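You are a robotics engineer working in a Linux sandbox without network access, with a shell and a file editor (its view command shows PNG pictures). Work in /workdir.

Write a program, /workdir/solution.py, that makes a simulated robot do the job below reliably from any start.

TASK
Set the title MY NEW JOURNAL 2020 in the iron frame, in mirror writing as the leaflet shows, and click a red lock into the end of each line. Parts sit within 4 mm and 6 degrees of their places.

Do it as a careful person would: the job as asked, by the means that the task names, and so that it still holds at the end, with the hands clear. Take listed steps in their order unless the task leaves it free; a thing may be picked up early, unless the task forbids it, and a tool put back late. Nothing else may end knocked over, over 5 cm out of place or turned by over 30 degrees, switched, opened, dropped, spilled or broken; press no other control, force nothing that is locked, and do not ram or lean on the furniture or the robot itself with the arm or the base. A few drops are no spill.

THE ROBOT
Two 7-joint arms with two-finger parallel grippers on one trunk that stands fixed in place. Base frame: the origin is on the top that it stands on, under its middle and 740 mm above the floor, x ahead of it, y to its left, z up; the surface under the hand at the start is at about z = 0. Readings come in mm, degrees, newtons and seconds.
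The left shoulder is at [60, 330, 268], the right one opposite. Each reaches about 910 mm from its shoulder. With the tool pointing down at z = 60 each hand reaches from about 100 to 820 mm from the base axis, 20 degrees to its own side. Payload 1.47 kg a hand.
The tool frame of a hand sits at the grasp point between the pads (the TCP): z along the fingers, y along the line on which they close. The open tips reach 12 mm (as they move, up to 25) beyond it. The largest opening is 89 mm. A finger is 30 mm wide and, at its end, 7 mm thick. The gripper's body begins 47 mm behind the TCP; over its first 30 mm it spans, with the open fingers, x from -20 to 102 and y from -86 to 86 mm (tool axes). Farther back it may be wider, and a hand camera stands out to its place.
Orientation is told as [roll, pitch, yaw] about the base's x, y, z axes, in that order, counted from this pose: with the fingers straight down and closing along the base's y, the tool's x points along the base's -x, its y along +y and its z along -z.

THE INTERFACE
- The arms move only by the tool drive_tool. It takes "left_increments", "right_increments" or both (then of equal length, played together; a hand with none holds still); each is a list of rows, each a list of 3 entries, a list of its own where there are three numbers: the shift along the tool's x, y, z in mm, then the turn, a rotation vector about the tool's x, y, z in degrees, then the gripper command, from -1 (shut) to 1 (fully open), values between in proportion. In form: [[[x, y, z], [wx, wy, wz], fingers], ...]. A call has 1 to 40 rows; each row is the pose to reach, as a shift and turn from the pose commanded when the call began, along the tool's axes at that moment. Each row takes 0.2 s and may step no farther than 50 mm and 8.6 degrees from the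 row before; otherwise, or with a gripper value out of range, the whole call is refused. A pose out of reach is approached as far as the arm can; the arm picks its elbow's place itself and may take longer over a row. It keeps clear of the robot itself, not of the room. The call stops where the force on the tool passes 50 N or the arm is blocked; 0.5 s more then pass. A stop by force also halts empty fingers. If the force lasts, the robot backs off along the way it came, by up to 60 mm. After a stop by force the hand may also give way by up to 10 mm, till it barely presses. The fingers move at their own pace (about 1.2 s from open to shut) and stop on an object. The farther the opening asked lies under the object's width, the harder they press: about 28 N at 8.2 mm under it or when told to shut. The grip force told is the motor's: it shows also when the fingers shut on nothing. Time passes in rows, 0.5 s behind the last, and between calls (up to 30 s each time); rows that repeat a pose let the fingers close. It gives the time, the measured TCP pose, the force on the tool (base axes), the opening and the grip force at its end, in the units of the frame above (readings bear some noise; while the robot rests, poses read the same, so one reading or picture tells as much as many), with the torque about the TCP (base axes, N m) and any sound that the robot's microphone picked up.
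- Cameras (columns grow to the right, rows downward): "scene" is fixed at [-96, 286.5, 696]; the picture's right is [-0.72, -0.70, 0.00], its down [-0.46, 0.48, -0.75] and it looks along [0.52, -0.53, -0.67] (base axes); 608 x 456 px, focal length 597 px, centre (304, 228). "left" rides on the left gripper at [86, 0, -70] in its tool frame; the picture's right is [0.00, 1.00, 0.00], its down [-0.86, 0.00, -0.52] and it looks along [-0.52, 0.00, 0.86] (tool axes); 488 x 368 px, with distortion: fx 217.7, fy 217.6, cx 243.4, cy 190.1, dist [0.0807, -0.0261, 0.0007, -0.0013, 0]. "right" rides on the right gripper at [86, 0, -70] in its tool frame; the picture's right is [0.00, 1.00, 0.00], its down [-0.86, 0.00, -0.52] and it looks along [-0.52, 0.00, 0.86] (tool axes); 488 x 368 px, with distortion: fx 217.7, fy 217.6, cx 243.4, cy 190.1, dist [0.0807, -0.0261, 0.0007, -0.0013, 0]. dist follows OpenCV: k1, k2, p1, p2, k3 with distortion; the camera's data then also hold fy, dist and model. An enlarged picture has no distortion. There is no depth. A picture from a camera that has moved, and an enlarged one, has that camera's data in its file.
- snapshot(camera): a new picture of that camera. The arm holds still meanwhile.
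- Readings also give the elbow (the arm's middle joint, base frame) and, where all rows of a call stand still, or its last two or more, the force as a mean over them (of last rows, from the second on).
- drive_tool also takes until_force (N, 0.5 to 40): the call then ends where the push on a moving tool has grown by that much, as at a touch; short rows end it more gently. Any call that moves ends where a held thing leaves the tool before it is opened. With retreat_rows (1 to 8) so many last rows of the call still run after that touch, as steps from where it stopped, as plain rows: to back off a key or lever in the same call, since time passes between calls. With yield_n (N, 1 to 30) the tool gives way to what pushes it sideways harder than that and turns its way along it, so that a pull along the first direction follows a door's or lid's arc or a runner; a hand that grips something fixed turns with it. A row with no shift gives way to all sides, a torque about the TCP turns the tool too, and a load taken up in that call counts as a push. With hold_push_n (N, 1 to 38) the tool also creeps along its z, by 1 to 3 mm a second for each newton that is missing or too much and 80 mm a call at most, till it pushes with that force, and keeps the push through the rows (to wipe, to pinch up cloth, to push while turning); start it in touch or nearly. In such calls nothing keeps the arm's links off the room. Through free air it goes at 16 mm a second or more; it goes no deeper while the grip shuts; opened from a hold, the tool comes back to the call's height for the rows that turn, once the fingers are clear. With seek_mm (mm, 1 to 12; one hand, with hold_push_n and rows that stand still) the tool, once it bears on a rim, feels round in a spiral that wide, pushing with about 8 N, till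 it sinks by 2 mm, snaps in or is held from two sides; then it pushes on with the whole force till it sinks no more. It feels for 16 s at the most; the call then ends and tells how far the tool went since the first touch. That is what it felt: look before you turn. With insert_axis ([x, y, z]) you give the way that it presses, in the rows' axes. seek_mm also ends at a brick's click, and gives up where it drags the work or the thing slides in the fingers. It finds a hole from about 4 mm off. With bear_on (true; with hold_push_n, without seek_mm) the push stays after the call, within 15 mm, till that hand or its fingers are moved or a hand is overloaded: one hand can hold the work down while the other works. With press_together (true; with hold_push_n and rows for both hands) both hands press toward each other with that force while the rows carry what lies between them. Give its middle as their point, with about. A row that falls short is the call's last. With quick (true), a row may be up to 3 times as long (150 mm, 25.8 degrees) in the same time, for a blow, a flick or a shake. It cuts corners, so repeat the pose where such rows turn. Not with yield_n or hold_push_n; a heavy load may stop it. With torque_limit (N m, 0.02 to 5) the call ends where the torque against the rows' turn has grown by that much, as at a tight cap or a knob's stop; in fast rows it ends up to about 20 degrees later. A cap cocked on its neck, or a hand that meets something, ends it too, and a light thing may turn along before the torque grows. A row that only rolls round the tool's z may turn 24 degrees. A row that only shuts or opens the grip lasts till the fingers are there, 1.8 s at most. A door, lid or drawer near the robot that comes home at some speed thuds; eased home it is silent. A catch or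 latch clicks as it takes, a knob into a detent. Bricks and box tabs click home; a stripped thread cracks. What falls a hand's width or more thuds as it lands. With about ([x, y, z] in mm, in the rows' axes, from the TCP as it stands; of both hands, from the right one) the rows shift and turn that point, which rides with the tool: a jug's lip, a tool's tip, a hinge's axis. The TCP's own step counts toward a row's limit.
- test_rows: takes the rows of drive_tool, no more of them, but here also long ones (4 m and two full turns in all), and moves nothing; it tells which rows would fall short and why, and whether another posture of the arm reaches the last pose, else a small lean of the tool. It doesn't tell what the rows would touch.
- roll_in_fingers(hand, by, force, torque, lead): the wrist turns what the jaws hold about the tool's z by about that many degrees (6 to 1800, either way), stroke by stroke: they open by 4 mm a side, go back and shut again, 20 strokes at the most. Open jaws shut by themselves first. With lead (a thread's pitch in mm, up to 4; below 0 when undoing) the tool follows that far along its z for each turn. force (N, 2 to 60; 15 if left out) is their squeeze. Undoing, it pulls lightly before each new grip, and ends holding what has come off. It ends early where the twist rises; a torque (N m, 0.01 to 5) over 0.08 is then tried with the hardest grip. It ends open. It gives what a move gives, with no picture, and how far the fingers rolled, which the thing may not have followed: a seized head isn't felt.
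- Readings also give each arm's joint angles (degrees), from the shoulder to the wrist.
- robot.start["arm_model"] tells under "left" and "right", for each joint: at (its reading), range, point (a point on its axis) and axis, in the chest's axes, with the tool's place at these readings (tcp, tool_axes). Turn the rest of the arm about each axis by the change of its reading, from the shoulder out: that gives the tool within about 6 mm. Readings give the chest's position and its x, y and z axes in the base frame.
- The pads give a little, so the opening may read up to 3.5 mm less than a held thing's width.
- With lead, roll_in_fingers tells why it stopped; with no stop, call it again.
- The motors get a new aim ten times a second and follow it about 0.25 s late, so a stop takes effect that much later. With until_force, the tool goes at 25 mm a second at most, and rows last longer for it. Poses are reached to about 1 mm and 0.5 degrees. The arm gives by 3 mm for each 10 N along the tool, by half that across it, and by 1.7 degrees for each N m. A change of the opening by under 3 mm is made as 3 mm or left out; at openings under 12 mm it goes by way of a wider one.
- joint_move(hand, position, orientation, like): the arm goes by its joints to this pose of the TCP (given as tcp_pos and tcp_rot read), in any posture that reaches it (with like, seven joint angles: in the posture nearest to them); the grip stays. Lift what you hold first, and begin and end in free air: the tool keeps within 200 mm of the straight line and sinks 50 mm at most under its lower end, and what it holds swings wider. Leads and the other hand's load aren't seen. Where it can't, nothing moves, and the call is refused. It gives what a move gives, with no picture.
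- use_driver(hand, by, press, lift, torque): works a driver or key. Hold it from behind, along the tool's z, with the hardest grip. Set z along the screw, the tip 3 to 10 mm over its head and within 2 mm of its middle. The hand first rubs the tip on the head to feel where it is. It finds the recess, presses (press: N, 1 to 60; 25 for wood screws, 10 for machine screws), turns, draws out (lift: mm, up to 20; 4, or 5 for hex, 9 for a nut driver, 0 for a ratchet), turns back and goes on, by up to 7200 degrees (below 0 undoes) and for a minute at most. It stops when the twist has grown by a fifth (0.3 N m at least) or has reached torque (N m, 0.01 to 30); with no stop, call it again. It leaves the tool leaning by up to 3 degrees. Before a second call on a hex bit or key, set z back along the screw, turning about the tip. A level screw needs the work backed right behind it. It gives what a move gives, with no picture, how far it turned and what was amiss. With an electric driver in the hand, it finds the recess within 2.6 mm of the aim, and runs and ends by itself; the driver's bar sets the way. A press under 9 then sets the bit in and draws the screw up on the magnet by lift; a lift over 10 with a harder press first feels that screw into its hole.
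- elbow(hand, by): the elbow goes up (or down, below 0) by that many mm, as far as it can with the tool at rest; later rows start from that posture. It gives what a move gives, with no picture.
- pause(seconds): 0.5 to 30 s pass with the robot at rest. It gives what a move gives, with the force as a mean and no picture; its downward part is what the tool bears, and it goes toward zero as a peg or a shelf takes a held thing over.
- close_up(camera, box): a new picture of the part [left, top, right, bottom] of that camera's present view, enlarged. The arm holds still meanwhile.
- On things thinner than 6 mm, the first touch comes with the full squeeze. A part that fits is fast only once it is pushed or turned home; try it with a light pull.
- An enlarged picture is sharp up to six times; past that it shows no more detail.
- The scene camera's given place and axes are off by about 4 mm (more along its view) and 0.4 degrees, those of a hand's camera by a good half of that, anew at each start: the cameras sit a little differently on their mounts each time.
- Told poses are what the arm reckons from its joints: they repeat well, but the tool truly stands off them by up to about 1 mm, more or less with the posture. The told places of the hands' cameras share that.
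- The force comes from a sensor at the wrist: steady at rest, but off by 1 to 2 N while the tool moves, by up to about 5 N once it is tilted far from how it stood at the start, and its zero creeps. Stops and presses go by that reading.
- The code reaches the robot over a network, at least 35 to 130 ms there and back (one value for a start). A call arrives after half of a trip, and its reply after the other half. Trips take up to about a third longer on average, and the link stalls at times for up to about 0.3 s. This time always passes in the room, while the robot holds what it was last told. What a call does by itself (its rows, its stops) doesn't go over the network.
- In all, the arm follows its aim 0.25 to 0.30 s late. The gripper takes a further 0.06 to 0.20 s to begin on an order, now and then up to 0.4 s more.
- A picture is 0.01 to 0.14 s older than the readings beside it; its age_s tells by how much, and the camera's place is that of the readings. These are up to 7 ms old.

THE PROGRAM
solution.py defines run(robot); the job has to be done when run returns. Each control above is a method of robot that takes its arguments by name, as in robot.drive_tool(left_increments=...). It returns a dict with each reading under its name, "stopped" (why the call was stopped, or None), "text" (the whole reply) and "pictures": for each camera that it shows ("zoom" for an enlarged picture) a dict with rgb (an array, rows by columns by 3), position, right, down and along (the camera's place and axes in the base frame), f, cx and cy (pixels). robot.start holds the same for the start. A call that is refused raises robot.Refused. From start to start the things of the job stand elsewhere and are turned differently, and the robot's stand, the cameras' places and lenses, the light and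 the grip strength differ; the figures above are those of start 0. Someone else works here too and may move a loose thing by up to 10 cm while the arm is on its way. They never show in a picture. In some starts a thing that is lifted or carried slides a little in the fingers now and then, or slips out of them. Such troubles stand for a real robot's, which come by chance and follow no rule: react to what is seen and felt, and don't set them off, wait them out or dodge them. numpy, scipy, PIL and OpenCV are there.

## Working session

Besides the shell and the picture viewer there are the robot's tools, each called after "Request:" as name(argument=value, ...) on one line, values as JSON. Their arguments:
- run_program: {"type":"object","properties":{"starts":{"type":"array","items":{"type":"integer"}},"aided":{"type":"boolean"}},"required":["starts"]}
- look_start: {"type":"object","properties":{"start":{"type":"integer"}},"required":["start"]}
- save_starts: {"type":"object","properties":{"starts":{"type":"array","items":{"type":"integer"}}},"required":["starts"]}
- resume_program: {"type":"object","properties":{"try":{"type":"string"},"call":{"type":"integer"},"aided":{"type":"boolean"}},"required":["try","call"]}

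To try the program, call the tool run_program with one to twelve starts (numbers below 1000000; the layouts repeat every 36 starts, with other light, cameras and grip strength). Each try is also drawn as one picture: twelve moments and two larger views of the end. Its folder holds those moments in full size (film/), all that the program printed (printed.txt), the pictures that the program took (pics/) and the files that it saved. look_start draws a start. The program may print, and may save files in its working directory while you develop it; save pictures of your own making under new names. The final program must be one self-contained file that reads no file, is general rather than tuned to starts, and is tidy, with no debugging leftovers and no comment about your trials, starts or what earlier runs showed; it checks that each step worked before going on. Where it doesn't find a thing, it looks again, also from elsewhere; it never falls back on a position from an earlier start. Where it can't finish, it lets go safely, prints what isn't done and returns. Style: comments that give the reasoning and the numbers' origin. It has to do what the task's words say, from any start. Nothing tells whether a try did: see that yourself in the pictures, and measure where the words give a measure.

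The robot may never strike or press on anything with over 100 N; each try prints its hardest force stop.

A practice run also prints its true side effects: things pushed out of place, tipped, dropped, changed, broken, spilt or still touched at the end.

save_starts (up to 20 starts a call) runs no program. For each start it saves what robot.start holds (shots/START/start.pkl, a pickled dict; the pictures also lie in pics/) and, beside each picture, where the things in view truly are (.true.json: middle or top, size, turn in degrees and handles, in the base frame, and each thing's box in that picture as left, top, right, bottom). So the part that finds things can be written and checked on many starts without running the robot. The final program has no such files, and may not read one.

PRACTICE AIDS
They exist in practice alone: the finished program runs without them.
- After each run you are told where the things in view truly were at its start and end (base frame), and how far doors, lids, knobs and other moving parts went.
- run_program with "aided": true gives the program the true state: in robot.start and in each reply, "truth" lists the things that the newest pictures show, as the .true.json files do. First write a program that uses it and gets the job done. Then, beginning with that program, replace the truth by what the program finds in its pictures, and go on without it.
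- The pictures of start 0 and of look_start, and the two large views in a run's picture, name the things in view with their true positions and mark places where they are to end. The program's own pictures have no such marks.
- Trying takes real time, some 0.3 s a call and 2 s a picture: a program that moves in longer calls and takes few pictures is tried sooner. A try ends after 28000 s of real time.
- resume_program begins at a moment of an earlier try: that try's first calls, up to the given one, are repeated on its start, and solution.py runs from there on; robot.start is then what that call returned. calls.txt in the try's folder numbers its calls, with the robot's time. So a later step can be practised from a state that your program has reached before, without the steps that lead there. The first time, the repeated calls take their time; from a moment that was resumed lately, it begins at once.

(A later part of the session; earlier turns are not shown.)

```bash
cd /workdir; cat src/70_hands.py src/80_job.py
```

```text
# ---------------------------------------------------------------- taking parts up and putting them down

# With the TCP this high over a part's foot, the tips stay 1.7 mm above the frame's wood when the
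# part stands in its channel, and still hold 9 mm of it.
GRIP_HEIGHT = 36.5

# The hand's pose in the part's axes, the size between the fingers, and whether the part can go
# into the frame as it is held.
Grip = collections.namedtuple("Grip", "hand size direct")


def direct_grips(kind):
    """From above by the head and foot sides, the fingers 2 mm short of the side that is to meet
    the neighbour; the camera may be on either side."""
    return [Grip(pose(kind.width / 2 - FINGER_HALF - 2, 0, GRIP_HEIGHT, yaw), DEPTH, True) for yaw in (0, 180)]


def fetching_grips(kind, lean):
    """By either pair of sides, with the hand leaning, for parts that stand close to something."""
    tips, grips = 5 + FINGER_HALF * np.sin(np.radians(lean)), []
    for yaw, side in itertools.product((0, 90, 180, 270), (1, -1)):
        size, length = (kind.width, DEPTH) if yaw % 180 else (DEPTH, kind.width)
        # The fingers may also take it nearer to one end, as long as they cover a good corner of it.
        slides = (0, length / 2 - 7) if lean else (0, 9) if side > 0 else (9,)
        grips += [Grip(pose(yaw=yaw) @ pose(side * slide, 0, tips, pitch=side * lean) @ pose(z=TIP), size, False)
                  for slide in slides]
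    return grips


class Handler:
    """Takes parts off the table and puts them back on it."""

    def __init__(self, arm, survey):
        self.arm, self.survey = arm, survey
        self.kind = self.grip = None        # of the part that was taken last
        self.failed = []                    # poses of the hand at which a grip went wrong

    def finger_room(self, T, opening, but=None):
        """How far the gripper at T keeps off the frame and the loose parts."""
        balls = gripper_spheres(round(opening))
        balls = np.c_[moved(T, balls[:, :3]), balls[:, 3]][None]
        boxes = [part.box() for part in self.survey.parts if part is not but and np.linalg.norm(part.place - T[:2, 3]) < 200]
        boxes.append((self.survey.frame, (*FRAME_OUTER, WOOD_TOP)))
        boxes += [Part(1, kind, self.survey.frame @ place).box() for kind, place in self.survey.placed]
        return box_gap(balls, boxes)[0]

    def way_down(self, T, opening, margin):
        """The best posture, CARRY above T, from which the hand can sink straight to T with this
        margin: (cost, posture), or None."""
        planner, hand = self.arm.planner, gripper_spheres(round(opening))
        above = planner.postures(pose(z=CARRY) @ T, self.arm.joints)
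        below = postures_for(T)
        if not len(above) or not len(below):
            return None
        below = below[np.linalg.norm(above[:, None] - below, axis=2).argmin(axis=1)]
        gap = np.minimum(planner.gap(above, hand, 0, own=12), planner.gap(below, hand, 0, own=8))
        clear = (gap > margin) & (np.abs(above - below).max(axis=1) < 30)
        cost = (strain(above) + strain(below) + np.linalg.norm(above - self.arm.joints, axis=1) / 10
                + 50 * np.maximum(10 - gap, 0))
        return (cost[clear].min(), above[clear][cost[clear].argmin()]) if clear.any() else None

    def approaches(self, part, usable):
        """Ways to take the part, the best first: (part's pose, grip, opening, posture above it).
        Tight places, a leaning hand and the need for a second grip all count against a way."""
        kind, ways = part.kind, []
        choices = [(0, part.T @ pose(yaw=yaw), grip) for yaw in range(0, 360, kind.period)
                   for grip in filter(usable, direct_grips(kind))]
        choices += [(150 + 4 * lean, part.T, grip) for lean in (0, 12, 24, 34, 45) for grip in fetching_grips(kind, lean)]
        for toll, T, grip in choices:
            if len(ways) >= 2 and sorted(way[0] for way in ways)[1] < toll:
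                break
            for opening in (grip.size + 13, grip.size + 8):
                room = self.finger_room(T @ grip.hand, opening, part)
                if room > 2:
                    break
                toll += 30
            toll += 400 * sum(np.abs((T @ grip.hand - other) * [10, 10, 10, 1]).max() < 4 for other in self.failed)
            way = room > -3 and self.way_down(T @ grip.hand, opening, -2)
            if way:
                ways.append((toll + 150 * max(2 - room, 0) + way[0], T, grip, opening, way[1]))
        return [way[1:] for way in sorted(ways, key=lambda way: way[0])]

    def pick(self, part, usable):
        """Go to the part, look at it again and lift it."""
        arm, survey, kind = self.arm, self.survey, part.kind
        for T, grip, opening, posture in self.approaches(part, usable)[:12]:
            arm.fingers(opening)
            with contextlib.suppress(NoWay):
                arm.travel(posture)
                if arm.can_drive(T @ grip.hand):
                    break
        else:
            raise Trouble("found no way to reach it")
        # It, or a neighbour, may have been moved while the arm was on its way.
        room = self.finger_room(T @ grip.hand, opening, part)
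        part = survey.look_again(part)
        turn = wrap(yaw_of(part.T) - yaw_of(T), kind.period)
        if np.linalg.norm(part.place - T[:2, 3]) > 7 or abs(turn) > 8:
            raise Trouble("it has been moved")
        T = pose(*part.place, 0, yaw_of(T) + turn)
        if self.finger_room(T @ grip.hand, opening, part) < min(room - 2, 0):
            raise Trouble("something has come into the fingers' way")
        arm.drive(pose(z=CARRY - 12) @ T @ grip.hand)
        self.close_on(kind, T, grip)
        survey.parts.remove(part)
        arm.rise()

    def close_on(self, kind, T, grip):
        """Sink the open fingers round the part at T and shut them on it."""
        arm, opening = self.arm, self.arm.opening
        if arm.drive(T @ grip.hand, step=2, touch=5):
            self.failed.append(T @ grip.hand)
            raise Trouble("the fingers met something on their way down")
        arm.fingers(0)
        if abs(arm.width - grip.size) > 2.5:
            self.failed.append(T @ grip.hand)
            width = arm.width
            arm.fingers(opening)
            raise Trouble(f"the fingers closed to {width:.0f} mm, not on it")
        self.hold(kind, grip)

    def hold(self, kind, grip):
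        self.kind, self.grip = kind, grip
        self.arm.load = np.c_[moved(np.linalg.inv(grip.hand), kind.corners), np.zeros(8)]

    def retake(self, kind, T, grip):
        """Take a badly seated part out of the frame; the answer says whether it came."""
        arm = self.arm
        arm.fingers(DEPTH + 12)
        arm.drive(pose(z=CARRY - 16) @ T @ grip.hand)
        self.close_on(kind, T, grip)
        if arm.shift([0, 0, 12], step=1, touch=6):
            self.let_go(6)
        arm.rise()
        return arm.load is not None

    def let_go(self, play):
        self.arm.load = None
        self.arm.fingers(self.grip.size + play)

    def free_places(self):
        """Places on bare table, in easy reach and away from other things, the handiest first."""
        survey, places = self.survey, SEARCH_GRID[:, :2]
        bare = distance_transform_edt(survey.room.table, sampling=CELL)[cell_of(*places.T)]
        outside = np.abs(moved(np.linalg.inv(survey.frame), SEARCH_GRID)[:, :2]) - FRAME_OUTER
        room = np.min([np.linalg.norm(places - part.place, axis=1) - 18 for part in survey.parts]
                      + [outside.max(axis=1), bare + 15, survey.room.gap(SEARCH_GRID) - 40], axis=0)
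        reach = np.linalg.norm(places - SHOULDER[:2], axis=1)
        detour = sum(np.linalg.norm(places - T[:2, 3], axis=1) for T in (survey.frame, self.arm.aim))
        merit = np.minimum(room, 50) - detour / 25 - np.maximum(np.abs(reach - 400) - 130, 0) / 3
        order = np.argsort(-merit)
        return places[order[room[order] > 30]]

    def put_down(self, usable):
        """Stand the held part on free table, turned so that it can be taken by a direct grip."""
        arm, kind, grip = self.arm, self.kind, self.grip
        now = yaw_of(arm.aim @ np.linalg.inv(grip.hand))
        for place, turn in itertools.product(self.free_places()[:60:2], (0, 45, -45, 90, -90, 135, -135, 180)):
            T = pose(*place, 0, now + turn)
            if not any(self.finger_room(T @ then.hand, then.size + 13) > 4 and self.way_down(T @ then.hand, then.size + 13, 14)
                       for then in filter(usable, direct_grips(kind))):
                continue
            way = self.finger_room(T @ grip.hand, grip.size + 10) > 3 and self.way_down(T @ grip.hand, grip.size + 10, 12)
            if way:
                with contextlib.suppress(NoWay):
                    arm.travel(way[1])
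                    if not arm.can_drive(T @ grip.hand):
                        continue
                    # The part may hang a little lower than it was taken; much more means a thing below.
                    if not arm.drive(pose(z=3) @ T @ grip.hand, step=2, touch=4):
                        arm.drive(pose(z=-2) @ T @ grip.hand, step=0.8, touch=3)
                    if (arm.aim @ np.linalg.inv(grip.hand))[2, 3] > 11:
                        arm.drive(pose(z=CARRY) @ T @ grip.hand)
                        continue
                    self.let_go(10)
                    self.survey.parts.append(Part(0.99, kind, T))
                    return arm.rise()
        raise Trouble("found no free place to put it down")

    def check_grip(self):
        """Where the held part is, from a close picture; if it has slid, the grip is noted anew.
        It can only slide and turn along the pads, so other guesses are tried in that plane."""
        arm, kind = self.arm, self.kind
        view = arm.look(moved(arm.measured @ np.linalg.inv(self.grip.hand), [0, 0, 10]), 32)
        expected = view.hand @ np.linalg.inv(self.grip.hand)
        along_pads = view.hand[:3, :3].T @ expected[:3, :3]
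        spread = np.r_[np.abs(along_pads.T) @ (3, 1, 3), (np.abs(along_pads.T) @ (0.2, 4, 0.4))[::-1]]
        middle = view.hand @ pose(*moved(np.linalg.inv(self.grip.hand), [0, 0, 15]))
        fits = []
        for x, z, pitch in sorted(itertools.product((0, -3, 3, -6, 6), (0, -3, 3, -6, 6), (0, -10, 10, -22, 22)),
                                  key=lambda guess: np.linalg.norm(np.divide(guess, (1, 1, 3)))):
            guess = middle @ pose(x, 0, z, pitch=pitch) @ np.linalg.inv(middle) @ expected
            T, support = fit_part(view, kind, guess, spread, WIDE_REACHES)
            # The pads' edges can pass for the part's, so the face and a short slide count too.
            merit = support + 0.3 * kind.likeness(view, T) - np.linalg.norm((T - expected)[:3, 3]) / 100
            fits.append((merit, support, T))
            if merit > 0.7:
                break
        _, support, T = max(fits, key=lambda fit: fit[0])
        # Between the dark pads a part looks 1.5 % smaller, and so farther off, than it is.
        T = pose(*0.015 * (view.eye - T[:3, 3])) @ T
        slid = np.linalg.inv(expected) @ T
        LOG.note("held", round(support, 2), slid[:3, 3].round(1), turn_between(expected, T).round(0))
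        if support < 0.5:
            self.grip = self.grip._replace(direct=False)
            raise Trouble("it does not show in the fingers as it should")
        if np.abs(moved(slid, [0, 0, 15]) - [0, 0, 15]).max() > 2.8 or np.linalg.norm(turn_between(expected, T)) > 6:
            self.hold(kind, Grip(np.linalg.inv(T) @ view.hand, self.grip.size, False))
            raise Trouble("it has slid in the fingers")
        return T
# ---------------------------------------------------------------- the job

SHUT_TIP = 24.3         # how far the shut fingertips reach past the TCP; by touch on the table


def slots():
    """Each part's kind and pose in the frame, in the leaflet's order: the lines one by one, packed
    from the right, and then the locks, each in the middle of the space left at a line's end."""
    letters, locks = [], []
    for names, y, half in LINES:
        edge = half
        for kind in map(KINDS.get, names):
            letters.append((kind, pose(edge - kind.width / 2, y, FLOOR)))
            edge -= kind.width
        locks.append((KINDS[LOCK], pose((edge - half) / 2, y, FLOOR)))
    return letters + locks


class Job:
    def __init__(self, robot):
        self.robot, self.room = robot, Room()
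        self.start_views = {name: View(picture) for name, picture in robot.start["pictures"].items()}
        for name, view in self.start_views.items():
            self.room.add(view, 6 if name == "scene" else 2, table_tint(view))
        self.arm = Arm(robot, "right", self.room)
        self.survey = Survey(self.arm, self.room)
        self.handler = Handler(self.arm, self.survey)

    def prepare(self):
        """Fold the left arm away over its own base, then find the frame and the parts."""
        left, survey = Arm(self.robot, "left", self.room), self.survey
        left.planner.note_other_arm(self.arm.joints)
        left.go(pose(340, 330, 400, 180))
        self.arm.planner.note_other_arm(left.joints)
        survey.frame = max((search_frame(view, table_tint(view)) for view in self.start_views.values()),
                           key=lambda found: found[0])[1]
        survey.calibrate()
        survey.search(survey.frame[:2, 3], 420, lambda: not survey.lacking(ALL_PARTS), 8)

    def find(self, kind, around):
        """The nearest known part of this kind. If there is none, look for it: first `around` where
        it was lost, then at each unread lump, then everywhere."""
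        survey = self.survey

        def found():
            return [part for part in survey.parts if part.sure and part.kind is kind]

        for middle, spread, tries in ((around, 140, 3), (survey.frame[:2, 3], 500, 10)):
            survey.search(middle, spread, found, tries)
            for part in sorted(survey.parts, key=lambda part: np.linalg.norm(part.place - middle)):
                if not found() and not part.sure:
                    survey.inspect(part)
            if found():
                return min(found(), key=lambda part: np.linalg.norm(part.place - survey.frame[:2, 3]))
        raise Lost("it is nowhere to be seen")

    def insert(self, slot):
        """Lower the held part into its channel and let go of it. Type goes in a little left of its
        place and slides home; a lock, with under 3 mm of play, first feels for the last letter."""
        arm, survey, handler = self.arm, self.survey, self.handler
        kind, (x, y, _) = handler.kind, slot[:3, 3]
        entry = x - (6 if kind.name == LOCK else 10)
        arm.go(survey.frame @ pose(entry, y, CARRY) @ handler.grip.hand)
        # The part and the frame are measured from the same spot, so the camera's errors cancel.
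        part = handler.check_grip()
        seen = np.linalg.inv(survey.frame_below(moved(part, kind.corners))) @ part
        hold = np.linalg.inv(survey.frame @ pose(*seen[:3, 3], yaw_of(seen))) @ arm.measured
        LOG.note("seen", (seen[:3, 3] - [entry, y, CARRY]).round(1), round(yaw_of(seen), 1))

        def to(*place, **how):
            return arm.drive(survey.frame @ pose(*place) @ hold, **how)

        def where():
            return (np.linalg.inv(survey.frame) @ arm.aim @ np.linalg.inv(hold))[:3, 3]

        def pack(home):
            """Push to the right till the line is tight, then ease off till nothing presses."""
            free = arm.force
            for _ in range(5):
                before = where()[0]
                if not to(home + 5, *where()[1:], step=0.6, touch=3):
                    raise Trouble("nothing stopped it along the channel")
                if where()[0] > home - 0.5 or where()[0] < before + 0.5:
                    break
            LOG.note("slid", round(where()[0] - home, 1))
            if where()[0] < home - 4.5:         # more than the picture of the held part can be off
                raise Trouble("it stuck on its way along the channel")
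            for _ in range(4):
                to(*where() - [0.8, 0, 0])
                if (free - arm.force) @ survey.frame[:3, 0] < 0.8:
                    break

        if np.linalg.norm(seen[:2, 3] - [entry, y]) > 3:
            to(entry, y, CARRY)
        if to(entry, y, WOOD_TOP + 2.5, step=2.5, touch=5) and where()[2] > WOOD_TOP + 5:
            raise Trouble("it met something above the channel")
        if kind.name == LOCK:
            pack(x + 1.4)
            entry = where()[0] - 0.9
        # The channel is 1 mm wider than the part; where it catches on the rim, try beside.
        for dx, dy in ((0, 0), (0, -0.7), (0, 0.7), (0, -1.4), (0, 1.4), (-0.8, 0), (0.8, 0), (-0.8, -0.7),
                       (-0.8, 0.7), (0.8, -0.7), (0.8, 0.7), (0, -2.1), (0, 2.1)):
            if dx or dy or kind.name == LOCK:
                to(entry + dx, y + dy, min(where()[2] + 1.2, WOOD_TOP + 2.5))
            caught = to(entry + dx, y + dy, FLOOR + 3.5, step=0.7, touch=3)
            LOG.note("down", dx, dy, round(where()[2], 1))
            if not caught:
                break
        else:
            raise Trouble("it would not enter the channel")
        if kind.name != LOCK:
            pack(x)
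        if not to(*where()[:2], FLOOR - 6, step=0.7, touch=3):
            raise Trouble("it found no floor in the channel")
        LOG.note("floor", round(where()[2], 1))
        handler.let_go(6)

    def feel_top(self, kind, T):
        """Touch the part at T with the shut fingertips, which end 2.5 mm short of its neighbour.
        Gives how much higher it stands than one on the channel's floor."""
        arm = self.arm
        arm.fingers(0)
        top = FLOOR + kind.height + SHUT_TIP
        target = pose(*moved(T, [kind.width / 2 - FINGER_HALF - 2.5, 0, 0])[:2], top, yaw_of(arm.aim))
        if not arm.drive(pose(z=8) @ target, step=3, touch=5):
            arm.drive(pose(z=-4) @ target, step=0.7, touch=3)
        LOG.note("top", round(arm.aim[2, 3] - top, 1))
        return arm.aim[2, 3] - top

    def click(self):
        """Press the lock under the fingertips home; the answer says whether it was heard to take."""
        arm = self.arm
        arm.settle()
        rest, snaps = arm.force, arm.snaps
        # The arm gives 1 mm for 2.4 N, and slews sideways as it does; locks take up to 35 N.
        for _ in range(14):
            push = arm.force - rest
            if arm.snaps > snaps or push[2] > 43:
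                break
            arm.shift([*(0.1 * push[:2]), -np.clip((45 - push[2]) / 3, 0.7, 2.5)], step=0.9)
        LOG.note("pressed", (arm.force - rest).round(1), arm.snaps - snaps)
        return arm.snaps > snaps

    def secure(self, kind, slot):
        """Check the part that has just been let go, and click it home if it is a lock."""
        arm, survey = self.arm, self.survey
        certainty, T = survey.seated(arm.look(moved(survey.frame @ slot, [0, 0, 15]), 35), kind, slot)
        off = np.linalg.inv(survey.frame @ slot) @ T
        LOG.note("seated", round(certainty, 2), off[:3, 3].round(1))
        plain = certainty > 0.3 and np.abs(off[:3, 3]).max() < 4
        if plain and kind.name != LOCK:
            return True
        # An unclicked lock stands 1 mm high; a part that rests on the rim stands 4 mm high or more.
        good = -2 < self.feel_top(kind, T if plain else survey.frame @ slot) < 2.8
        good = good and (kind.name != LOCK or self.click())
        arm.rise()
        return good

    def set_part(self, kind, slot):
        """Bring one part home, taking each next step from how things stand after the last."""
        arm, survey, handler = self.arm, self.survey, self.handler

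        def usable(grip):
            return handler.way_down(survey.frame @ slot @ grip.hand, DEPTH + 6, 5) is not None

        around, released, troubles = survey.frame[:2, 3], False, 0
        for _ in range(40):
            try:
                arm.rise()
                if released:
                    if self.secure(kind, slot) or not handler.retake(kind, survey.frame @ slot, handler.grip):
                        return survey.placed.append((kind, slot))
                    released = False
                elif arm.load is None:
                    part = self.find(kind, around)
                    around = part.place
                    handler.pick(part, usable)
                elif handler.grip.direct:
                    self.insert(slot)
                    released = True
                else:
                    handler.put_down(usable)
            except Lost:
                raise
            except Trouble as trouble:
                LOG.note("TROUBLE", kind.name, trouble); print("TROUBLE", kind.name, LOG.n, str(trouble)[:70])
                troubles += 1
                if troubles == 12:
                    raise
                if isinstance(trouble, Slipped):
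                    around, released = arm.measured[:2, 3], False
                elif arm.load is not None and troubles % 2 == 0:      # a fresh grip may do better
                    handler.grip = handler.grip._replace(direct=False)
        raise Trouble("it took too many steps")

    def withdraw(self):
        """Stand whatever is still held on the table, and take the hand up over the frame."""
        arm = self.arm
        with contextlib.suppress(Trouble):
            arm.rise()
            if arm.load is not None:
                self.handler.put_down(lambda grip: True)
        with contextlib.suppress(Trouble):
            any(arm.go_to_see(self.survey.frame @ pose(yaw=yaw), 170) for yaw in (0, 180, 90, 270))


def run(robot):
    global JOB
    job = JOB = Job(robot)
    todo = slots()
    try:
        job.prepare()
        while todo:
            LOG.note("PART", todo[0][0].name)
            job.set_part(*todo[0])
            del todo[0]
    except Trouble as trouble:
        print(f"Stopped: {trouble}. Not set:", *(kind.name for kind, _ in todo))
    job.withdraw()
    job.arm.look(job.survey.frame[:3, 3], 95)
```

```bash
cd /workdir; cat dev/t_drift2.py dev/t_grips.py dev/log_tail.py dev/x_resume.py dev/common.py dev/pic.py dev/summ.sh; ls runs 2>/dev/null | tail -30; ls
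```

```text
import sys,re; sys.path.insert(0,'/workdir/dev')
from t_grips import *
np.set_printoptions(precision=0)
def jac(q):
    L=link_poses(q); T=L[6,0]; J=np.zeros((6,7))
    for j in range(7):
        F=L[j,0] if j<6 else T@np.linalg.inv(HAND_AT_ZERO)
        a=F[:3,2-j%2]; p=moved(F,PIVOTS[j]); J[:3,j]=np.cross(a,T[:3,3]-p); J[3:,j]=a
    return J,T
def follow(q,T1,W,n=15):
    q=q.copy(); T0=hand_at(q)
    for k in range(1,n+3):
        J,T=jac(q); s=min(k/n,1); p=T0[:3,3]+s*(T1[:3,3]-T0[:3,3]); R=T0[:3,:3]@Rotation.from_rotvec(s*Rotation.from_matrix(T0[:3,:3].T@T1[:3,:3]).as_rotvec()).as_matrix()
        e=np.r_[p-T[:3,3],Rotation.from_matrix(R@T[:3,:3].T).as_rotvec()]
        q+=np.degrees(W*(np.linalg.pinv(J*W)@e))
    return q
D=[]
for f in sorted(glob.glob('runs/01[679]*/log.txt')):
    q=None
    for l in open(f):
        m=re.search(r' q\[([^]]*)\]',l)
        if not m: continue
        new=np.array(eval(m.group(1)),float); 
        if ' joint ' in l:
            new=new+eval(re.search(r'dq(\[[^]]*\])',l).group(1)); q=new; continue
        if q is not None and np.abs(q[[2,4]]).max()>30 and np.abs(new-q).max()>5: D.append((f[5:16],int(l.split()[0]),q,new))
        q=new
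print(len(D))
for W in ([1]*7,[.5,.5,.7,.7,1,1,1],[1,1,1,1,.6,.6,.6],[1,1,1,1,2,2,2]):
    E=[(np.linalg.norm(elbow_at(p:=follow(d[2],hand_at(d[3]),np.array(W,float)))-elbow_at(d[3])),d,p) for d in D]
    print(W,np.percentile([e[0] for e in E],[50,90,99,100]))
    if W==[1]*7:
        for e,d,p in sorted(E,key=lambda e:-e[0])[:16]: print('  %.0f'%e,*d,p)
import sys; sys.path.insert(0,'/workdir/dev')
from common import *
exec(source('80'))
np.set_printoptions(suppress=True,precision=0,linewidth=170)
class R: pass
def load(run,f='state.pkl'):
    s=int(run.split('start')[1].strip('/')); st=pickle.load(open(run+'/'+f,'rb')); r=R(); r.start=pickle.load(open(f'/workdir/shots/{s%18}/start.pkl','rb'))
    J=Job(r); J.room.__dict__.update(st['room']); J.survey.frame=st['frame']; J.survey.parts=[Part(c,KINDS[n],T) for c,n,T in st['parts']]
    J.arm.planner.note_other_arm(np.array([0,-36,0,120,0,96,0.])); return J
if __name__=='__main__':
  for run in sys.argv[1:]:
    J=load(run); H=J.handler; S=J.survey; out=[]; t0=time.time()
    for kind,slot in slots():
        def usable(grip): return H.way_down(S.frame@slot@grip.hand,DEPTH+6,5) is not None
        home=H.way_down(S.frame@slot@direct_grips(kind)[0].hand,32,5) or H.way_down(S.frame@slot@direct_grips(kind)[1].hand,32,5); J.arm.reading['right_joint angles']=home[1]
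        c=[p for p in S.parts if p.sure and p.kind is kind]
        if not c: out.append(kind.name+':missing'); continue
        p=min(c,key=lambda p:np.linalg.norm(p.place-S.frame[:2,3])); t=time.time()
        w=next(iter(H.approaches(p,usable)),None)
        if w is None: out.append(kind.name+':NONE%s'%p.place)
        else:
            T,g,op,q=w; r=J.arm.planner.route(home[1],q,gripper_spheres(round(op))); lean=np.degrees(np.arccos(g.hand[2,2]))
            out.append('%s:%s%s s%.0f g%.0f f%.0f r%s'%(kind.name,'D' if g.direct else 'F%.0f'%lean,'' if op-g.size>10 else 'n',strain(q),J.arm.planner.gap(q,gripper_spheres(round(op)),0)[0],H.finger_room(T@g.hand,op,p),r and len(r))+(' %.0fs'%(time.time()-t) if time.time()-t>2 else ''))
        S.parts.remove(p); S.placed.append((kind,slot))
    print(run,'%.0fs'%(time.time()-t0),' | '.join(out))

# ---- development only: log every call, keep the state
import pickle, time, traceback
class Logged:
    def __init__(s, r):
        s._r=r; s.start=r.start; s.Refused=r.Refused; s.n=0; s.log=open('log.txt','w'); s.fn={}; s.t0=time.time()
    def note(s,*a): print('   #',*a,file=s.log,flush=True)
    def __getattr__(s,name):
        if name not in s.fn:
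            def f(**kw):
                s.n+=1
                try: r=getattr(s._r,name)(**kw)
                except s.Refused as e:
                    print(s.n,name,'REFUSED',e,{k:np.round(v,1).tolist() for k,v in kw.items() if k in('position','orientation','like','box')},file=s.log,flush=True); raise
                h=kw.get('hand') or ('left' if 'left_increments' in kw else 'right'); t='%d %s'%(s.n,name[:5])
                if h+'_tcp_pos' in r:
                    t+=' t%.0f %s %s F%s w%s'%(r['time_s'],r[h+'_tcp_pos'],r[h+'_tcp_rot'],r[h+'_force'],r[h+'_gripper_width'])
                    if name=='joint_move': t+=' q%s dq%s'%(np.round(kw['like']).astype(int).tolist(),np.round(np.subtract(r[h+'_joint angles'],kw['like'])).astype(int).tolist())
                    if name=='drive_tool': t+=' by%s q%s'%(np.round(kw[h+'_increments'][-1][0],1).tolist(),np.round(r[h+'_joint angles']).astype(int).tolist())
                if r.get('stopped'): t+=' STOP '+('touch' if 'changed by' in r['stopped'] else r['stopped'])
                if name=='test_rows': t+=' '+r['text'][:170]
                if r.get('heard'): t+=' HEARD '+str(r['heard'])
                print(t.replace(', ',','),file=s.log,flush=True); return r
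            s.fn[name]=f
        return s.fn[name]
_run=run
_prepare=Job.prepare
def prepare(self):
    _prepare(self); S=self.survey
    LOG.note('mount',np.round(self.arm.mount,2),'frame',S.frame[:2,3].round(1),round(yaw_of(S.frame),2),'lacking',S.lacking(ALL_PARTS))
    pickle.dump(dict(room=S.room.__dict__,frame=S.frame,mount=self.arm.mount,parts=[(p.certainty,p.kind.name,p.T) for p in S.parts],tint=S.table_colour),open('state.pkl','wb'))
Job.prepare=prepare
def run(robot):
    global LOG
    LOG=Logged(robot)
    try: _run(LOG)
    except Exception: traceback.print_exc(); print(traceback.format_exc()[-900:])
    try:
        S=JOB.survey; pickle.dump(dict(room=S.room.__dict__,frame=S.frame,mount=JOB.arm.mount,parts=[(p.certainty,p.kind.name,p.T) for p in S.parts],placed=[(k.name,T) for k,T in S.placed],tint=S.table_colour),open('end.pkl','wb'))
    except Exception: pass
    print('calls',LOG.n,'real %.0f s'%(time.time()-LOG.t0),'cpu %.0f'%time.process_time())
import pickle
def resume(robot,path):
    st=pickle.load(open(path,'rb'))
    J=Job.__new__(Job); J.robot=robot; J.room=Room(); J.room.__dict__.update(st['room'])
    s0=pickle.load(open('/workdir/shots/0/start.pkl','rb'))
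    start=dict(robot.start); start['pictures']={**s0['pictures'],**start.get('pictures',{})}; robot.start=start
    J.arm=Arm(robot,'right',J.room); J.arm.mount=st['mount']; J.survey=Survey(J.arm,J.room); J.handler=Handler(J.arm,J.survey)
    J.arm.opening=J.arm.width
    S=J.survey; S.frame=st['frame']; S.parts=[Part(c,KINDS[n],T) for c,n,T in st['parts']]; S.placed=[(KINDS[n],T) for n,T in st.get('placed',[])]; S.table_colour=st['tint']
    J.arm.planner.note_other_arm(np.array(robot.start['left_joint angles']))
    return J
import glob, json, sys, os, pickle, time
import numpy as np, cv2
sys.path.insert(0,'/workdir/dev')
from mont import mont
def source(upto='99'):
    return ''.join(open(f).read()+'\n\n' for f in sorted(glob.glob('/workdir/src/*.py')) if os.path.basename(f)[:2]<=upto)
def loadpic(path):
    j=json.load(open(path[:-4]+'.json')); p=dict(j); p['rgb']=cv2.imread(path)[:,:,::-1].copy(); return p
_a=np.array([-.5182,0,.8552]); _d=np.array([-.8552,0,-.5182])
CAMT=np.eye(4); CAMT[:3]=np.array([[0,1,0],_d,_a,[86,0,-70]]).T
def hand_from_pic(p):
    C=np.eye(4); C[:3]=np.array([p[k] for k in('right','down','along','position')]).T
    return C@np.linalg.inv(CAMT)@np.diag([-1.,1,-1,1])
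def draw(view,pts,img=None,col=(0,255,0),k=2):
    if img is None: img=cv2.resize(view.rgb[:,:,::-1],None,fx=k,fy=k,interpolation=cv2.INTER_CUBIC)
    for u in (view.pixels(pts)+0.5)*k-0.5:
        if np.all(np.abs(u)<5000): cv2.circle(img,(int(round(u[0]*8)),int(round(u[1]*8))),8,col,-1,cv2.LINE_AA,3)
    return img
def picfiles(run):
    """my call number -> picture file"""
    fs=[f for f in sorted(glob.glob(run+'/pics/*.png'),key=lambda f:int(os.path.basename(f).split('_')[0])) if not os.path.basename(f).startswith('000')]
    ns=[int(l.split()[0]) for l in open(run+'/log.txt') if l.split()[1:2] in (['close'],['snaps'])]
    return dict(zip(ns,fs))
import sys; sys.path.insert(0,'/workdir/dev')
from common import *
# pic.py run n n n [run n n ...] : the pictures at or before these calls of the log
ims=[]
for a in sys.argv[1:]:
    if not a.isdigit(): P=picfiles('/workdir/runs/'+a); continue
    n=max(k for k in P if k<=int(a)); im=cv2.imread(P[n]); cv2.putText(im,str(n),(4,16),0,.55,(0,255,255),1); ims.append(im)
mont(ims,'/workdir/v/a.png',min(4,len(ims)),1)
#!/bin/bash
# summ.sh run_dir [width]
grep "#" /workdir/runs/$1/log.txt | grep -v "^[0-9]" | cut -c6-130 | tr '\n' ';' | sed 's/PART/\nPART/g; s/aim-meas \[[^]]*\]//g; s/  */ /g' | cut -c1-${2:-300}; echo
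014_start9
015_start0
015_start4
016_start0
016_start1
016_start2
016_start3
016_start5
016_start6
017_start10
017_start11
017_start2
017_start3
017_start6
017_start7
017_start8
017_start9
018_start3
019_start10
019_start11
019_start12
019_start13
019_start14
019_start15
019_start16
019_start17
019_start3
019_start4
020_start14
021_start16
dev
pics
runs
shots
solution.py
src
start0
v
```

```bash
cd /workdir; sed -n '/^42[5-9] /,/^47[0-9] /p' runs/019_start10/log.txt | cut -c1-200 | head -60; echo; sed -n '/^46[6-9] /,/^50[0-9] /p' runs/019_start17/log.txt | cut -c1-200 | head -40; ls runs/019_start10 runs/019_start10/film
```

```text
425 drive t625 [250.4,-138.1,68.7] [-0.2,-0.2,-51.7] F[-0.6,-0.2,-0.7] w38.4 by[-0.9,-0.5,12.0] q[44,-21,1,168,0,33,-83]
426 drive t629 [250.6,-137.9,36.2] [-0.2,-0.2,-51.7] F[-0.8,-0.1,-0.6] w38.4 by[-0.0,0.0,32.0] q[44,-13,1,169,0,24,-83]
427 drive t630 [250.7,-137.8,36.2] [-0.1,0.0,-51.7] F[-0.7,0.0,-0.6] w25.8 by[-0.0,0.0,-0.0] q[44,-13,1,169,0,24,-83]
428 drive t631 [250.1,-138.0,80.5] [-0.2,0.0,-51.7] F[-0.6,0.0,-1.0] w25.8 by[-0.0,0.0,-44.0] q[45,-24,1,168,1,37,-83]
429 joint t633 [260.5,-140.9,81.0] [0.1,0.0,-69.2] F[-0.7,-0.1,-0.7] w0.0 q[22,-9,0,154,0,35,113] dq[21,-14,0,12,0,2,-180] STOP stopped (right hand): the held thing left the tool; the commanded pose i
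   # TROUBLE L the part slipped out of the fingers
430 joint t636 [320.3,-111.0,310.2] [-0.1,0.2,174.9] F[-0.8,0.0,-0.8] w0.0 q[40,-27,0,129,0,78,45] dq[-2,0,2,0,1,0,-1]
431 pause t637 [320.4,-111.0,310.0] [-0.1,0.2,175.0] F[-0.9,0.0,-0.7] w0.0
432 snaps
433 close
434 close
435 close
436 close
437 close
438 close
439 close
440 joint t644 [320.5,-111.7,309.8] [0.1,0.1,-95.2] F[-0.8,-0.1,-0.4] w0.0 q[40,-27,0,129,0,78,-45] dq[0,0,0,0,0,0,0]
441 pause t645 [320.4,-111.6,309.7] [0.1,0.1,-95.1] F[-0.7,-0.1,-0.5] w0.0
442 snaps
443 close
444 close
445 close
446 joint t648 [379.6,-213.7,309.9] [0.1,0.0,-160.1] F[-0.8,0.1,-0.7] w0.0 q[20,-27,0,129,0,78,0] dq[1,0,-1,0,0,0,0]
447 pause t649 [379.6,-213.9,309.9] [0.0,-0.1,-160.2] F[-0.7,0.0,-0.7] w0.0
448 snaps
449 close
450 close
451 close
452 joint t654 [254.8,-209.7,120.0] [0.0,-0.1,-180.0] F[-0.4,0.1,-0.5] w0.0 q[32,-44,0,172,0,52,32] dq[0,0,0,0,0,0,0]
453 pause t655 [254.6,-210.1,119.9] [0.1,0.0,-180.0] F[-0.6,-0.1,-0.6] w0.0
454 close
455 joint t658 [273.2,-192.0,120.6] [0.1,0.1,89.8] F[-0.6,-0.2,-0.5] w0.0 q[33,-36,0,168,0,49,123] dq[-1,0,1,0,1,0,0]
456 pause t659 [273.1,-192.1,120.6] [0.1,0.1,89.9] F[-0.7,-0.3,-0.7] w0.0
457 close
458 joint t664 [272.3,-227.8,119.9] [-0.1,0.1,-90.1] F[-0.9,-0.2,-0.6] w0.0 q[26,-42,0,171,0,51,-64] dq[1,0,-2,0,-1,0,1]
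459 pause t665 [272.3,-227.8,119.9] [-0.1,0.1,-90.1] F[-0.9,-0.1,-0.5] w0.0
460 close
461 joint t669 [277.4,65.0,119.7] [0.0,0.3,-179.9] F[-0.6,-0.4,-0.8] w0.0 q[61,5,0,130,0,45,61] dq[-5,0,5,0,-1,0,1]
462 pause t670 [277.7,64.5,119.9] [0.0,0.3,-179.9] F[-0.6,-0.4,-0.7] w0.0
463 close
464 joint t673 [295.3,82.9,120.2] [0.0,0.1,89.9] F[-0.7,-0.1,-0.7] w0.0 q[60,9,0,125,0,46,150] dq[-1,0,1,0,0,0,0]
465 pause t674 [295.1,82.7,120.2] [0.0,0.1,90.0] F[-0.7,-0.1,-0.7] w0.0
466 close
467 joint t679 [295.2,47.7,120.0] [0.0,0.3,-90.1] F[-0.7,0.1,-0.8] w0.0 q[58,4,0,131,0,45,-32] dq[-5,0,5,0,0,0,0]
468 pause t680 [295.2,47.7,120.0] [0.0,0.3,-90.2] F[-0.9,-0.1,-0.8] w0.0
469 close
470 joint t683 [245.3,75.0,120.0] [0.0,0.1,179.9] F[-0.7,-0.2,-0.7] w0.0 q[65,4,0,131,0,45,65] dq[-7,0,7,0,-1,0,1]

466 pause t662 [442.1,-564.8,80.5] [-0.1,-0.2,175.6] F[-0.3,0.2,0.1] w38.8
467 close
468 drive t663 [443.4,-566.6,68.9] [-0.2,-0.2,175.5] F[0.0,0.2,0.4] w38.8 by[1.1,1.3,12.0] q[-29,11,-3,132,1,37,-28]
469 drive t667 [443.0,-566.0,36.2] [-0.1,-0.2,175.6] F[0.0,0.2,0.3] w38.8 by[-0.0,0.0,32.0] q[-29,16,-3,133,1,32,-28]
470 drive t668 [443.0,-566.0,36.3] [-0.1,-0.2,175.6] F[-0.1,0.2,0.6] w26.0 by[-0.0,0.0,-0.0] q[-29,16,-3,133,1,32,-28]
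471 drive t670 [442.9,-566.1,80.4] [-0.2,-0.2,175.6] F[-0.2,0.1,0.0] w26.0 by[-0.0,0.0,-44.0] q[-29,10,-3,132,1,39,-28]
472 joint t671 [439.7,-517.6,84.0] [-0.1,-0.2,158.4] F[0.4,0.9,0.4] w0.0 q[-6,-15,0,160,0,35,86] dq[-17,20,-3,-23,0,3,-91] STOP stopped (right hand): the held thing left the tool; the commanded pose i
   # TROUBLE A the part slipped out of the fingers
473 joint t675 [397.5,-612.6,310.3] [-0.1,-0.1,5.2] F[-0.3,0.1,0.3] w0.0 q[-40,-8,0,112,0,76,135] dq[0,0,0,0,0,0,0]
474 pause t676 [397.7,-612.4,310.0] [-0.1,0.0,5.3] F[-0.3,0.2,0.2] w0.0
475 snaps
476 close
477 joint t682 [380.1,-445.8,309.8] [0.2,0.0,-110.0] F[-0.3,0.1,0.2] w0.0 q[-20,-27,0,129,0,78,-90] dq[1,0,-1,0,0,0,0]
478 pause t683 [380.1,-445.9,309.7] [0.2,0.0,-110.1] F[-0.3,0.1,0.1] w0.0
479 snaps
480 close
481 close
482 joint t686 [474.4,-480.3,310.3] [0.0,0.1,159.9] F[-0.2,0.2,0.1] w0.0 q[-20,-8,0,112,0,76,0] dq[-3,0,3,0,0,0,0]
483 pause t687 [474.0,-480.2,309.9] [0.0,0.0,160.0] F[-0.3,0.2,0.1] w0.0
484 snaps
485 close
486 joint t689 [392.8,-532.5,119.8] [0.1,0.0,-179.9] F[-0.1,0.2,0.1] w0.0 q[-31,-6,0,143,0,43,-31] dq[5,0,-5,0,-1,0,1]
487 pause t690 [393.0,-532.4,119.7] [0.1,0.0,-179.9] F[-0.1,0.1,0.1] w0.0
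488 close
489 joint t694 [409.9,-514.7,119.6] [0.0,-0.1,90.1] F[-0.1,0.2,0.0] w0.0 q[-28,-4,0,141,0,43,62] dq[-1,0,0,0,0,0,0]
490 pause t694 [409.9,-514.7,119.6] [0.0,-0.1,90.1] F[-0.3,0.0,0.0] w0.0
491 close
492 joint t700 [410.5,-550.2,119.6] [-0.1,0.1,-89.9] F[-0.3,0.4,0.0] w0.0 q[-32,-1,0,138,0,43,-122] dq[8,0,-8,0,0,0,0]
493 pause t701 [410.4,-550.2,119.5] [-0.1,0.1,-90.0] F[-0.4,0.5,0.0] w0.0
494 close
495 joint t705 [430.4,-37.3,119.6] [0.0,-0.1,-179.9] F[-0.2,-0.1,0.0] w0.0 q[38,9,0,126,0,46,38] dq[-1,0,1,0,0,0,0]
496 pause t706 [430.7,-37.6,119.7] [0.0,-0.1,-179.9] F[-0.3,-0.2,0.1] w0.0
497 close
498 joint t709 [447.2,-19.3,120.4] [0.1,0.1,90.1] F[-0.5,0.1,0.0] w0.0 q[39,13,0,120,0,47,129] dq[1,0,-1,0,0,0,0]
499 pause t710 [447.3,-19.4,120.3] [0.1,0.1,90.1] F[-0.5,0.3,-0.1] w0.0
500 close
runs/019_start10:
calls.txt
end.pkl
film
film.png
log.txt
pics
printed.txt
solution.py
state.pkl

runs/019_start10/film:
00_0s.png
01_42s.png
02_94s.png
03_135s.png
04_198s.png
05_286s.png
06_443s.png
07_615s.png
08_759s.png
09_889s.png
10_1099s.png
11_1249s.png
```

View /workdir/start0/pics/000_scene.png

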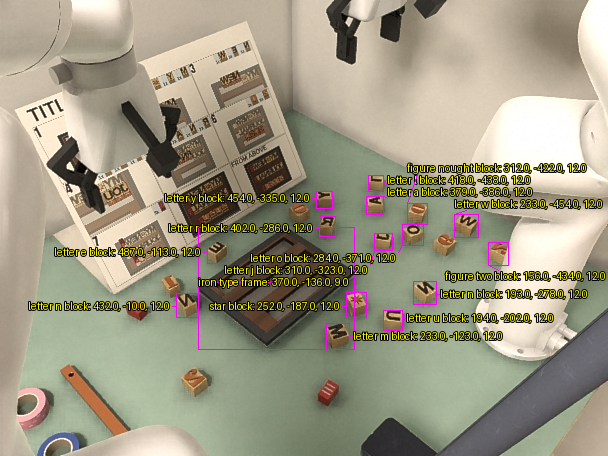

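```bash
cd /workdir; python3 dev/pic.py 019_start10 454 457 460 432 019_start17 488 491 494 475
```

```text
(no output)
```

View /workdir/v/a.png

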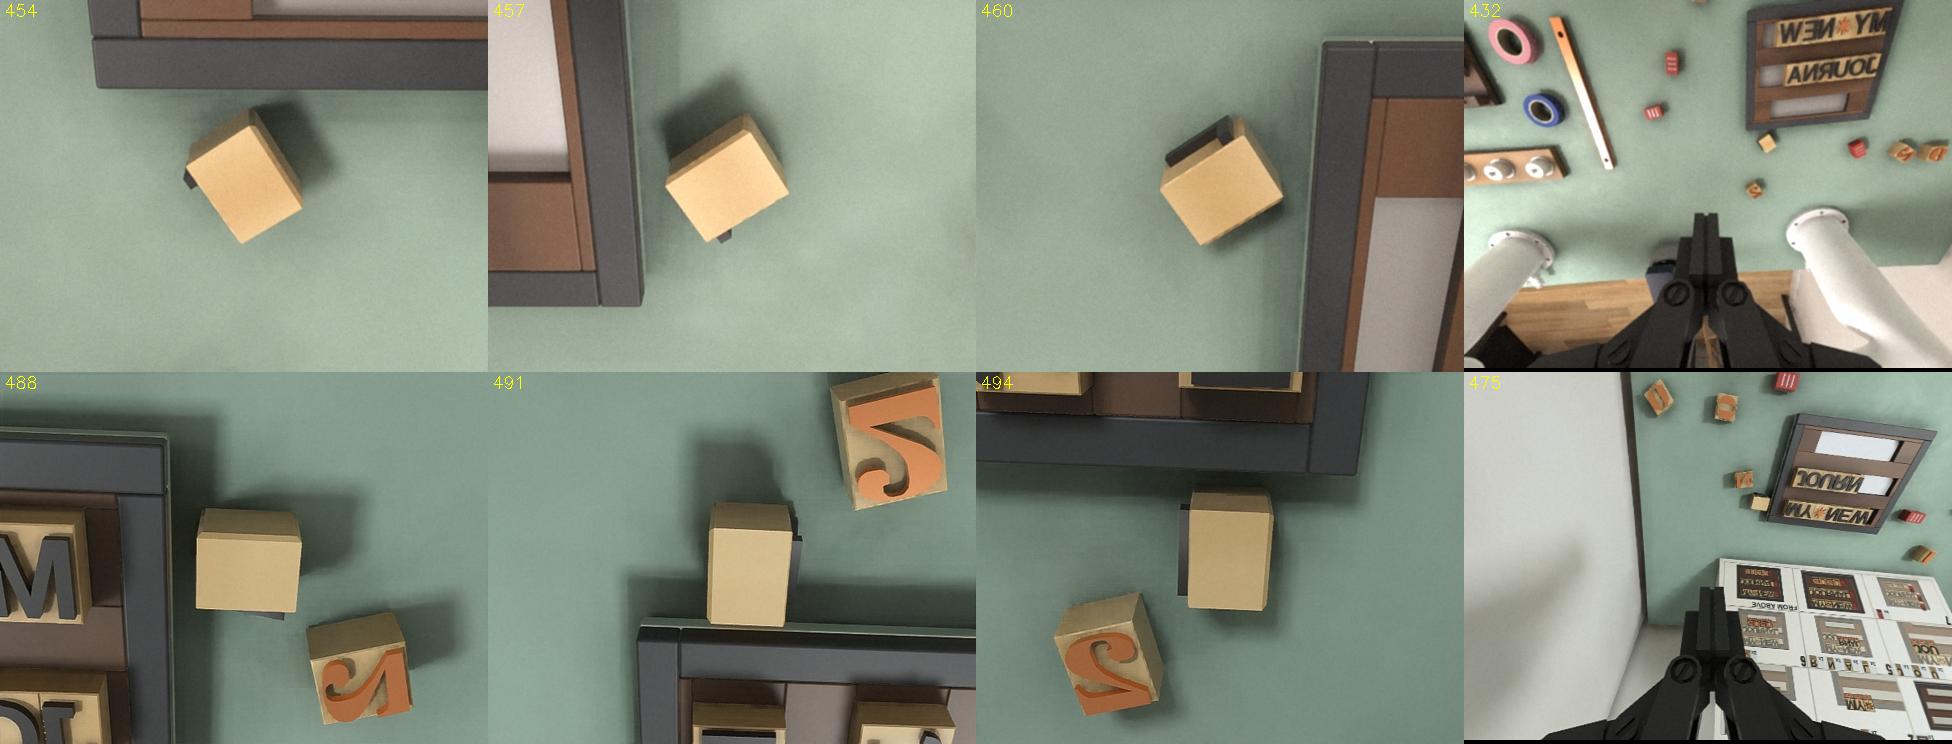

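```bash
cd /workdir; grep -n "STOP stopped\|TROUBLE" runs/019_start3/log.txt | cut -c1-260 | head -12; echo; for f in runs/01[4-9]*/log.txt; do grep -B1 "left the tool" $f | cut -c1-75 | tr '\n' '|' | sed "s|^|$f |"; echo; done | grep drive | cut -c6-220; grep -h "slid in" runs/01[4-9]*/log.txt | wc -l; cat runs/019_start10/printed.txt | tail -20 | cut -c1-300
```

```text
466:371 drive t564 [376.4,-467.5,55.8] [-0.4,0.0,-122.1] F[-0.3,-0.4,-0.2] w26.0 by[0.0,0.0,-44.0] q[-133,10,106,153,-19,31,-68] STOP stopped in row 3 (right hand): the arm was blocked (forearm on something outside); the commanded pose is now the measured one
467:   # TROUBLE A stopped in row 3 (right hand): the arm was blocked (forearm on something outside); the commanded pose is now the measured one
468:372 drive t565 [377.3,-459.9,59.7] [-0.3,-0.8,-120.5] F[-0.2,-0.5,-0.2] w26.0 by[-0.0,-0.2,-24.8] q[-134,12,110,154,-22,33,-65] STOP stopped in row 2 (right hand): the arm was blocked (forearm on something outside); the commanded pose is now the measured o
469:   # TROUBLE A stopped in row 2 (right hand): the arm was blocked (forearm on something outside); the commanded pose is now the measured one
470:373 drive t566 [376.8,-455.7,61.5] [-0.5,-1.3,-119.9] F[-0.3,-0.4,0.1] w26.0 by[-0.3,-0.1,-20.9] q[-135,12,111,154,-23,34,-64] STOP stopped in row 2 (right hand): the arm was blocked (forearm on something outside); the commanded pose is now the measured on
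471:   # TROUBLE A stopped in row 2 (right hand): the arm was blocked (forearm on something outside); the commanded pose is now the measured one
472:374 drive t567 [376.9,-449.2,64.7] [-0.6,-2.1,-118.5] F[-0.3,-0.4,-0.1] w26.0 by[-0.4,-0.2,-19.2] q[-136,13,113,154,-25,35,-62] STOP stopped in row 2 (right hand): the arm was blocked (forearm on something outside); the commanded pose is now the measured o
473:   # TROUBLE A stopped in row 2 (right hand): the arm was blocked (forearm on something outside); the commanded pose is now the measured one
474:375 drive t568 [377.0,-442.7,68.5] [-0.6,-2.8,-117.2] F[-0.1,-0.5,-0.2] w26.0 by[-0.6,-0.2,-16.1] q[-136,14,115,154,-27,37,-61] STOP stopped in row 2 (right hand): the arm was blocked (forearm on something outside); the commanded pose is now the measured o
475:   # TROUBLE A stopped in row 2 (right hand): the arm was blocked (forearm on something outside); the commanded pose is now the measured one
476:376 drive t569 [377.2,-436.5,72.0] [-0.6,-3.4,-115.8] F[0.0,-0.2,-0.2] w26.0 by[-0.6,-0.1,-12.3] q[-137,16,117,154,-29,38,-60] STOP stopped in row 1 (right hand): the arm was blocked (forearm on something outside); the commanded pose is now the measured on
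477:   # TROUBLE A stopped in row 1 (right hand): the arm was blocked (forearm on something outside); the commanded pose is now the measured one

017_start10/log.txt 117 drive t164 [418.2,-502.4,80.8] [0.0,0.0,158.5] F[-0.3,-0.1,-0.3] w25.8 |118 joint t166 [427.4,-468.7,80.5] [0.0,0.0,149.0] F[1.1,2.6,-0.3] w0.0 q[5|
017_start11/log.txt 358 drive t535 [439.6,119.8,75.0] [0.1,-0.2,-133.6] F[0.1,0.3,-0.6] w16.8 b|359 joint t536 [439.7,119.9,75.2] [0.1,-0.1,-133.6] F[0.0,0.2,-0.3] w0.0 q[|
019_start10/log.txt 428 drive t631 [250.1,-138.0,80.5] [-0.2,0.0,-51.7] F[-0.6,0.0,-1.0] w25.8 |429 joint t633 [260.5,-140.9,81.0] [0.1,0.0,-69.2] F[-0.7,-0.1,-0.7] w0.0 q|
019_start11/log.txt 273 drive t407 [295.9,-434.7,36.5] [0.0,0.1,-73.8] F[-0.1,0.4,-0.2] w25.9 b|274 drive t408 [295.4,-434.6,80.3] [0.1,0.1,-73.9] F[0.1,0.4,-0.2] w0.0 by[|
019_start16/log.txt 235 drive t336 [309.4,-442.9,80.2] [0.2,0.1,40.1] F[-0.6,-0.3,0.4] w26.0 by|236 joint t338 [366.0,-388.5,86.3] [0.2,-0.1,111.3] F[-0.5,-0.3,0.6] w0.0 q|
019_start17/log.txt 471 drive t670 [442.9,-566.1,80.4] [-0.2,-0.2,175.6] F[-0.2,0.1,0.0] w26.0 |472 joint t671 [439.7,-517.6,84.0] [-0.1,-0.2,158.4] F[0.4,0.9,0.4] w0.0 q[|
4
TROUBLE L 429 the part slipped out of the fingers
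Stopped: it is nowhere to be seen. Not set: L 2 0 2 0 # # #
calls 821 real 1203 s cpu 238
```

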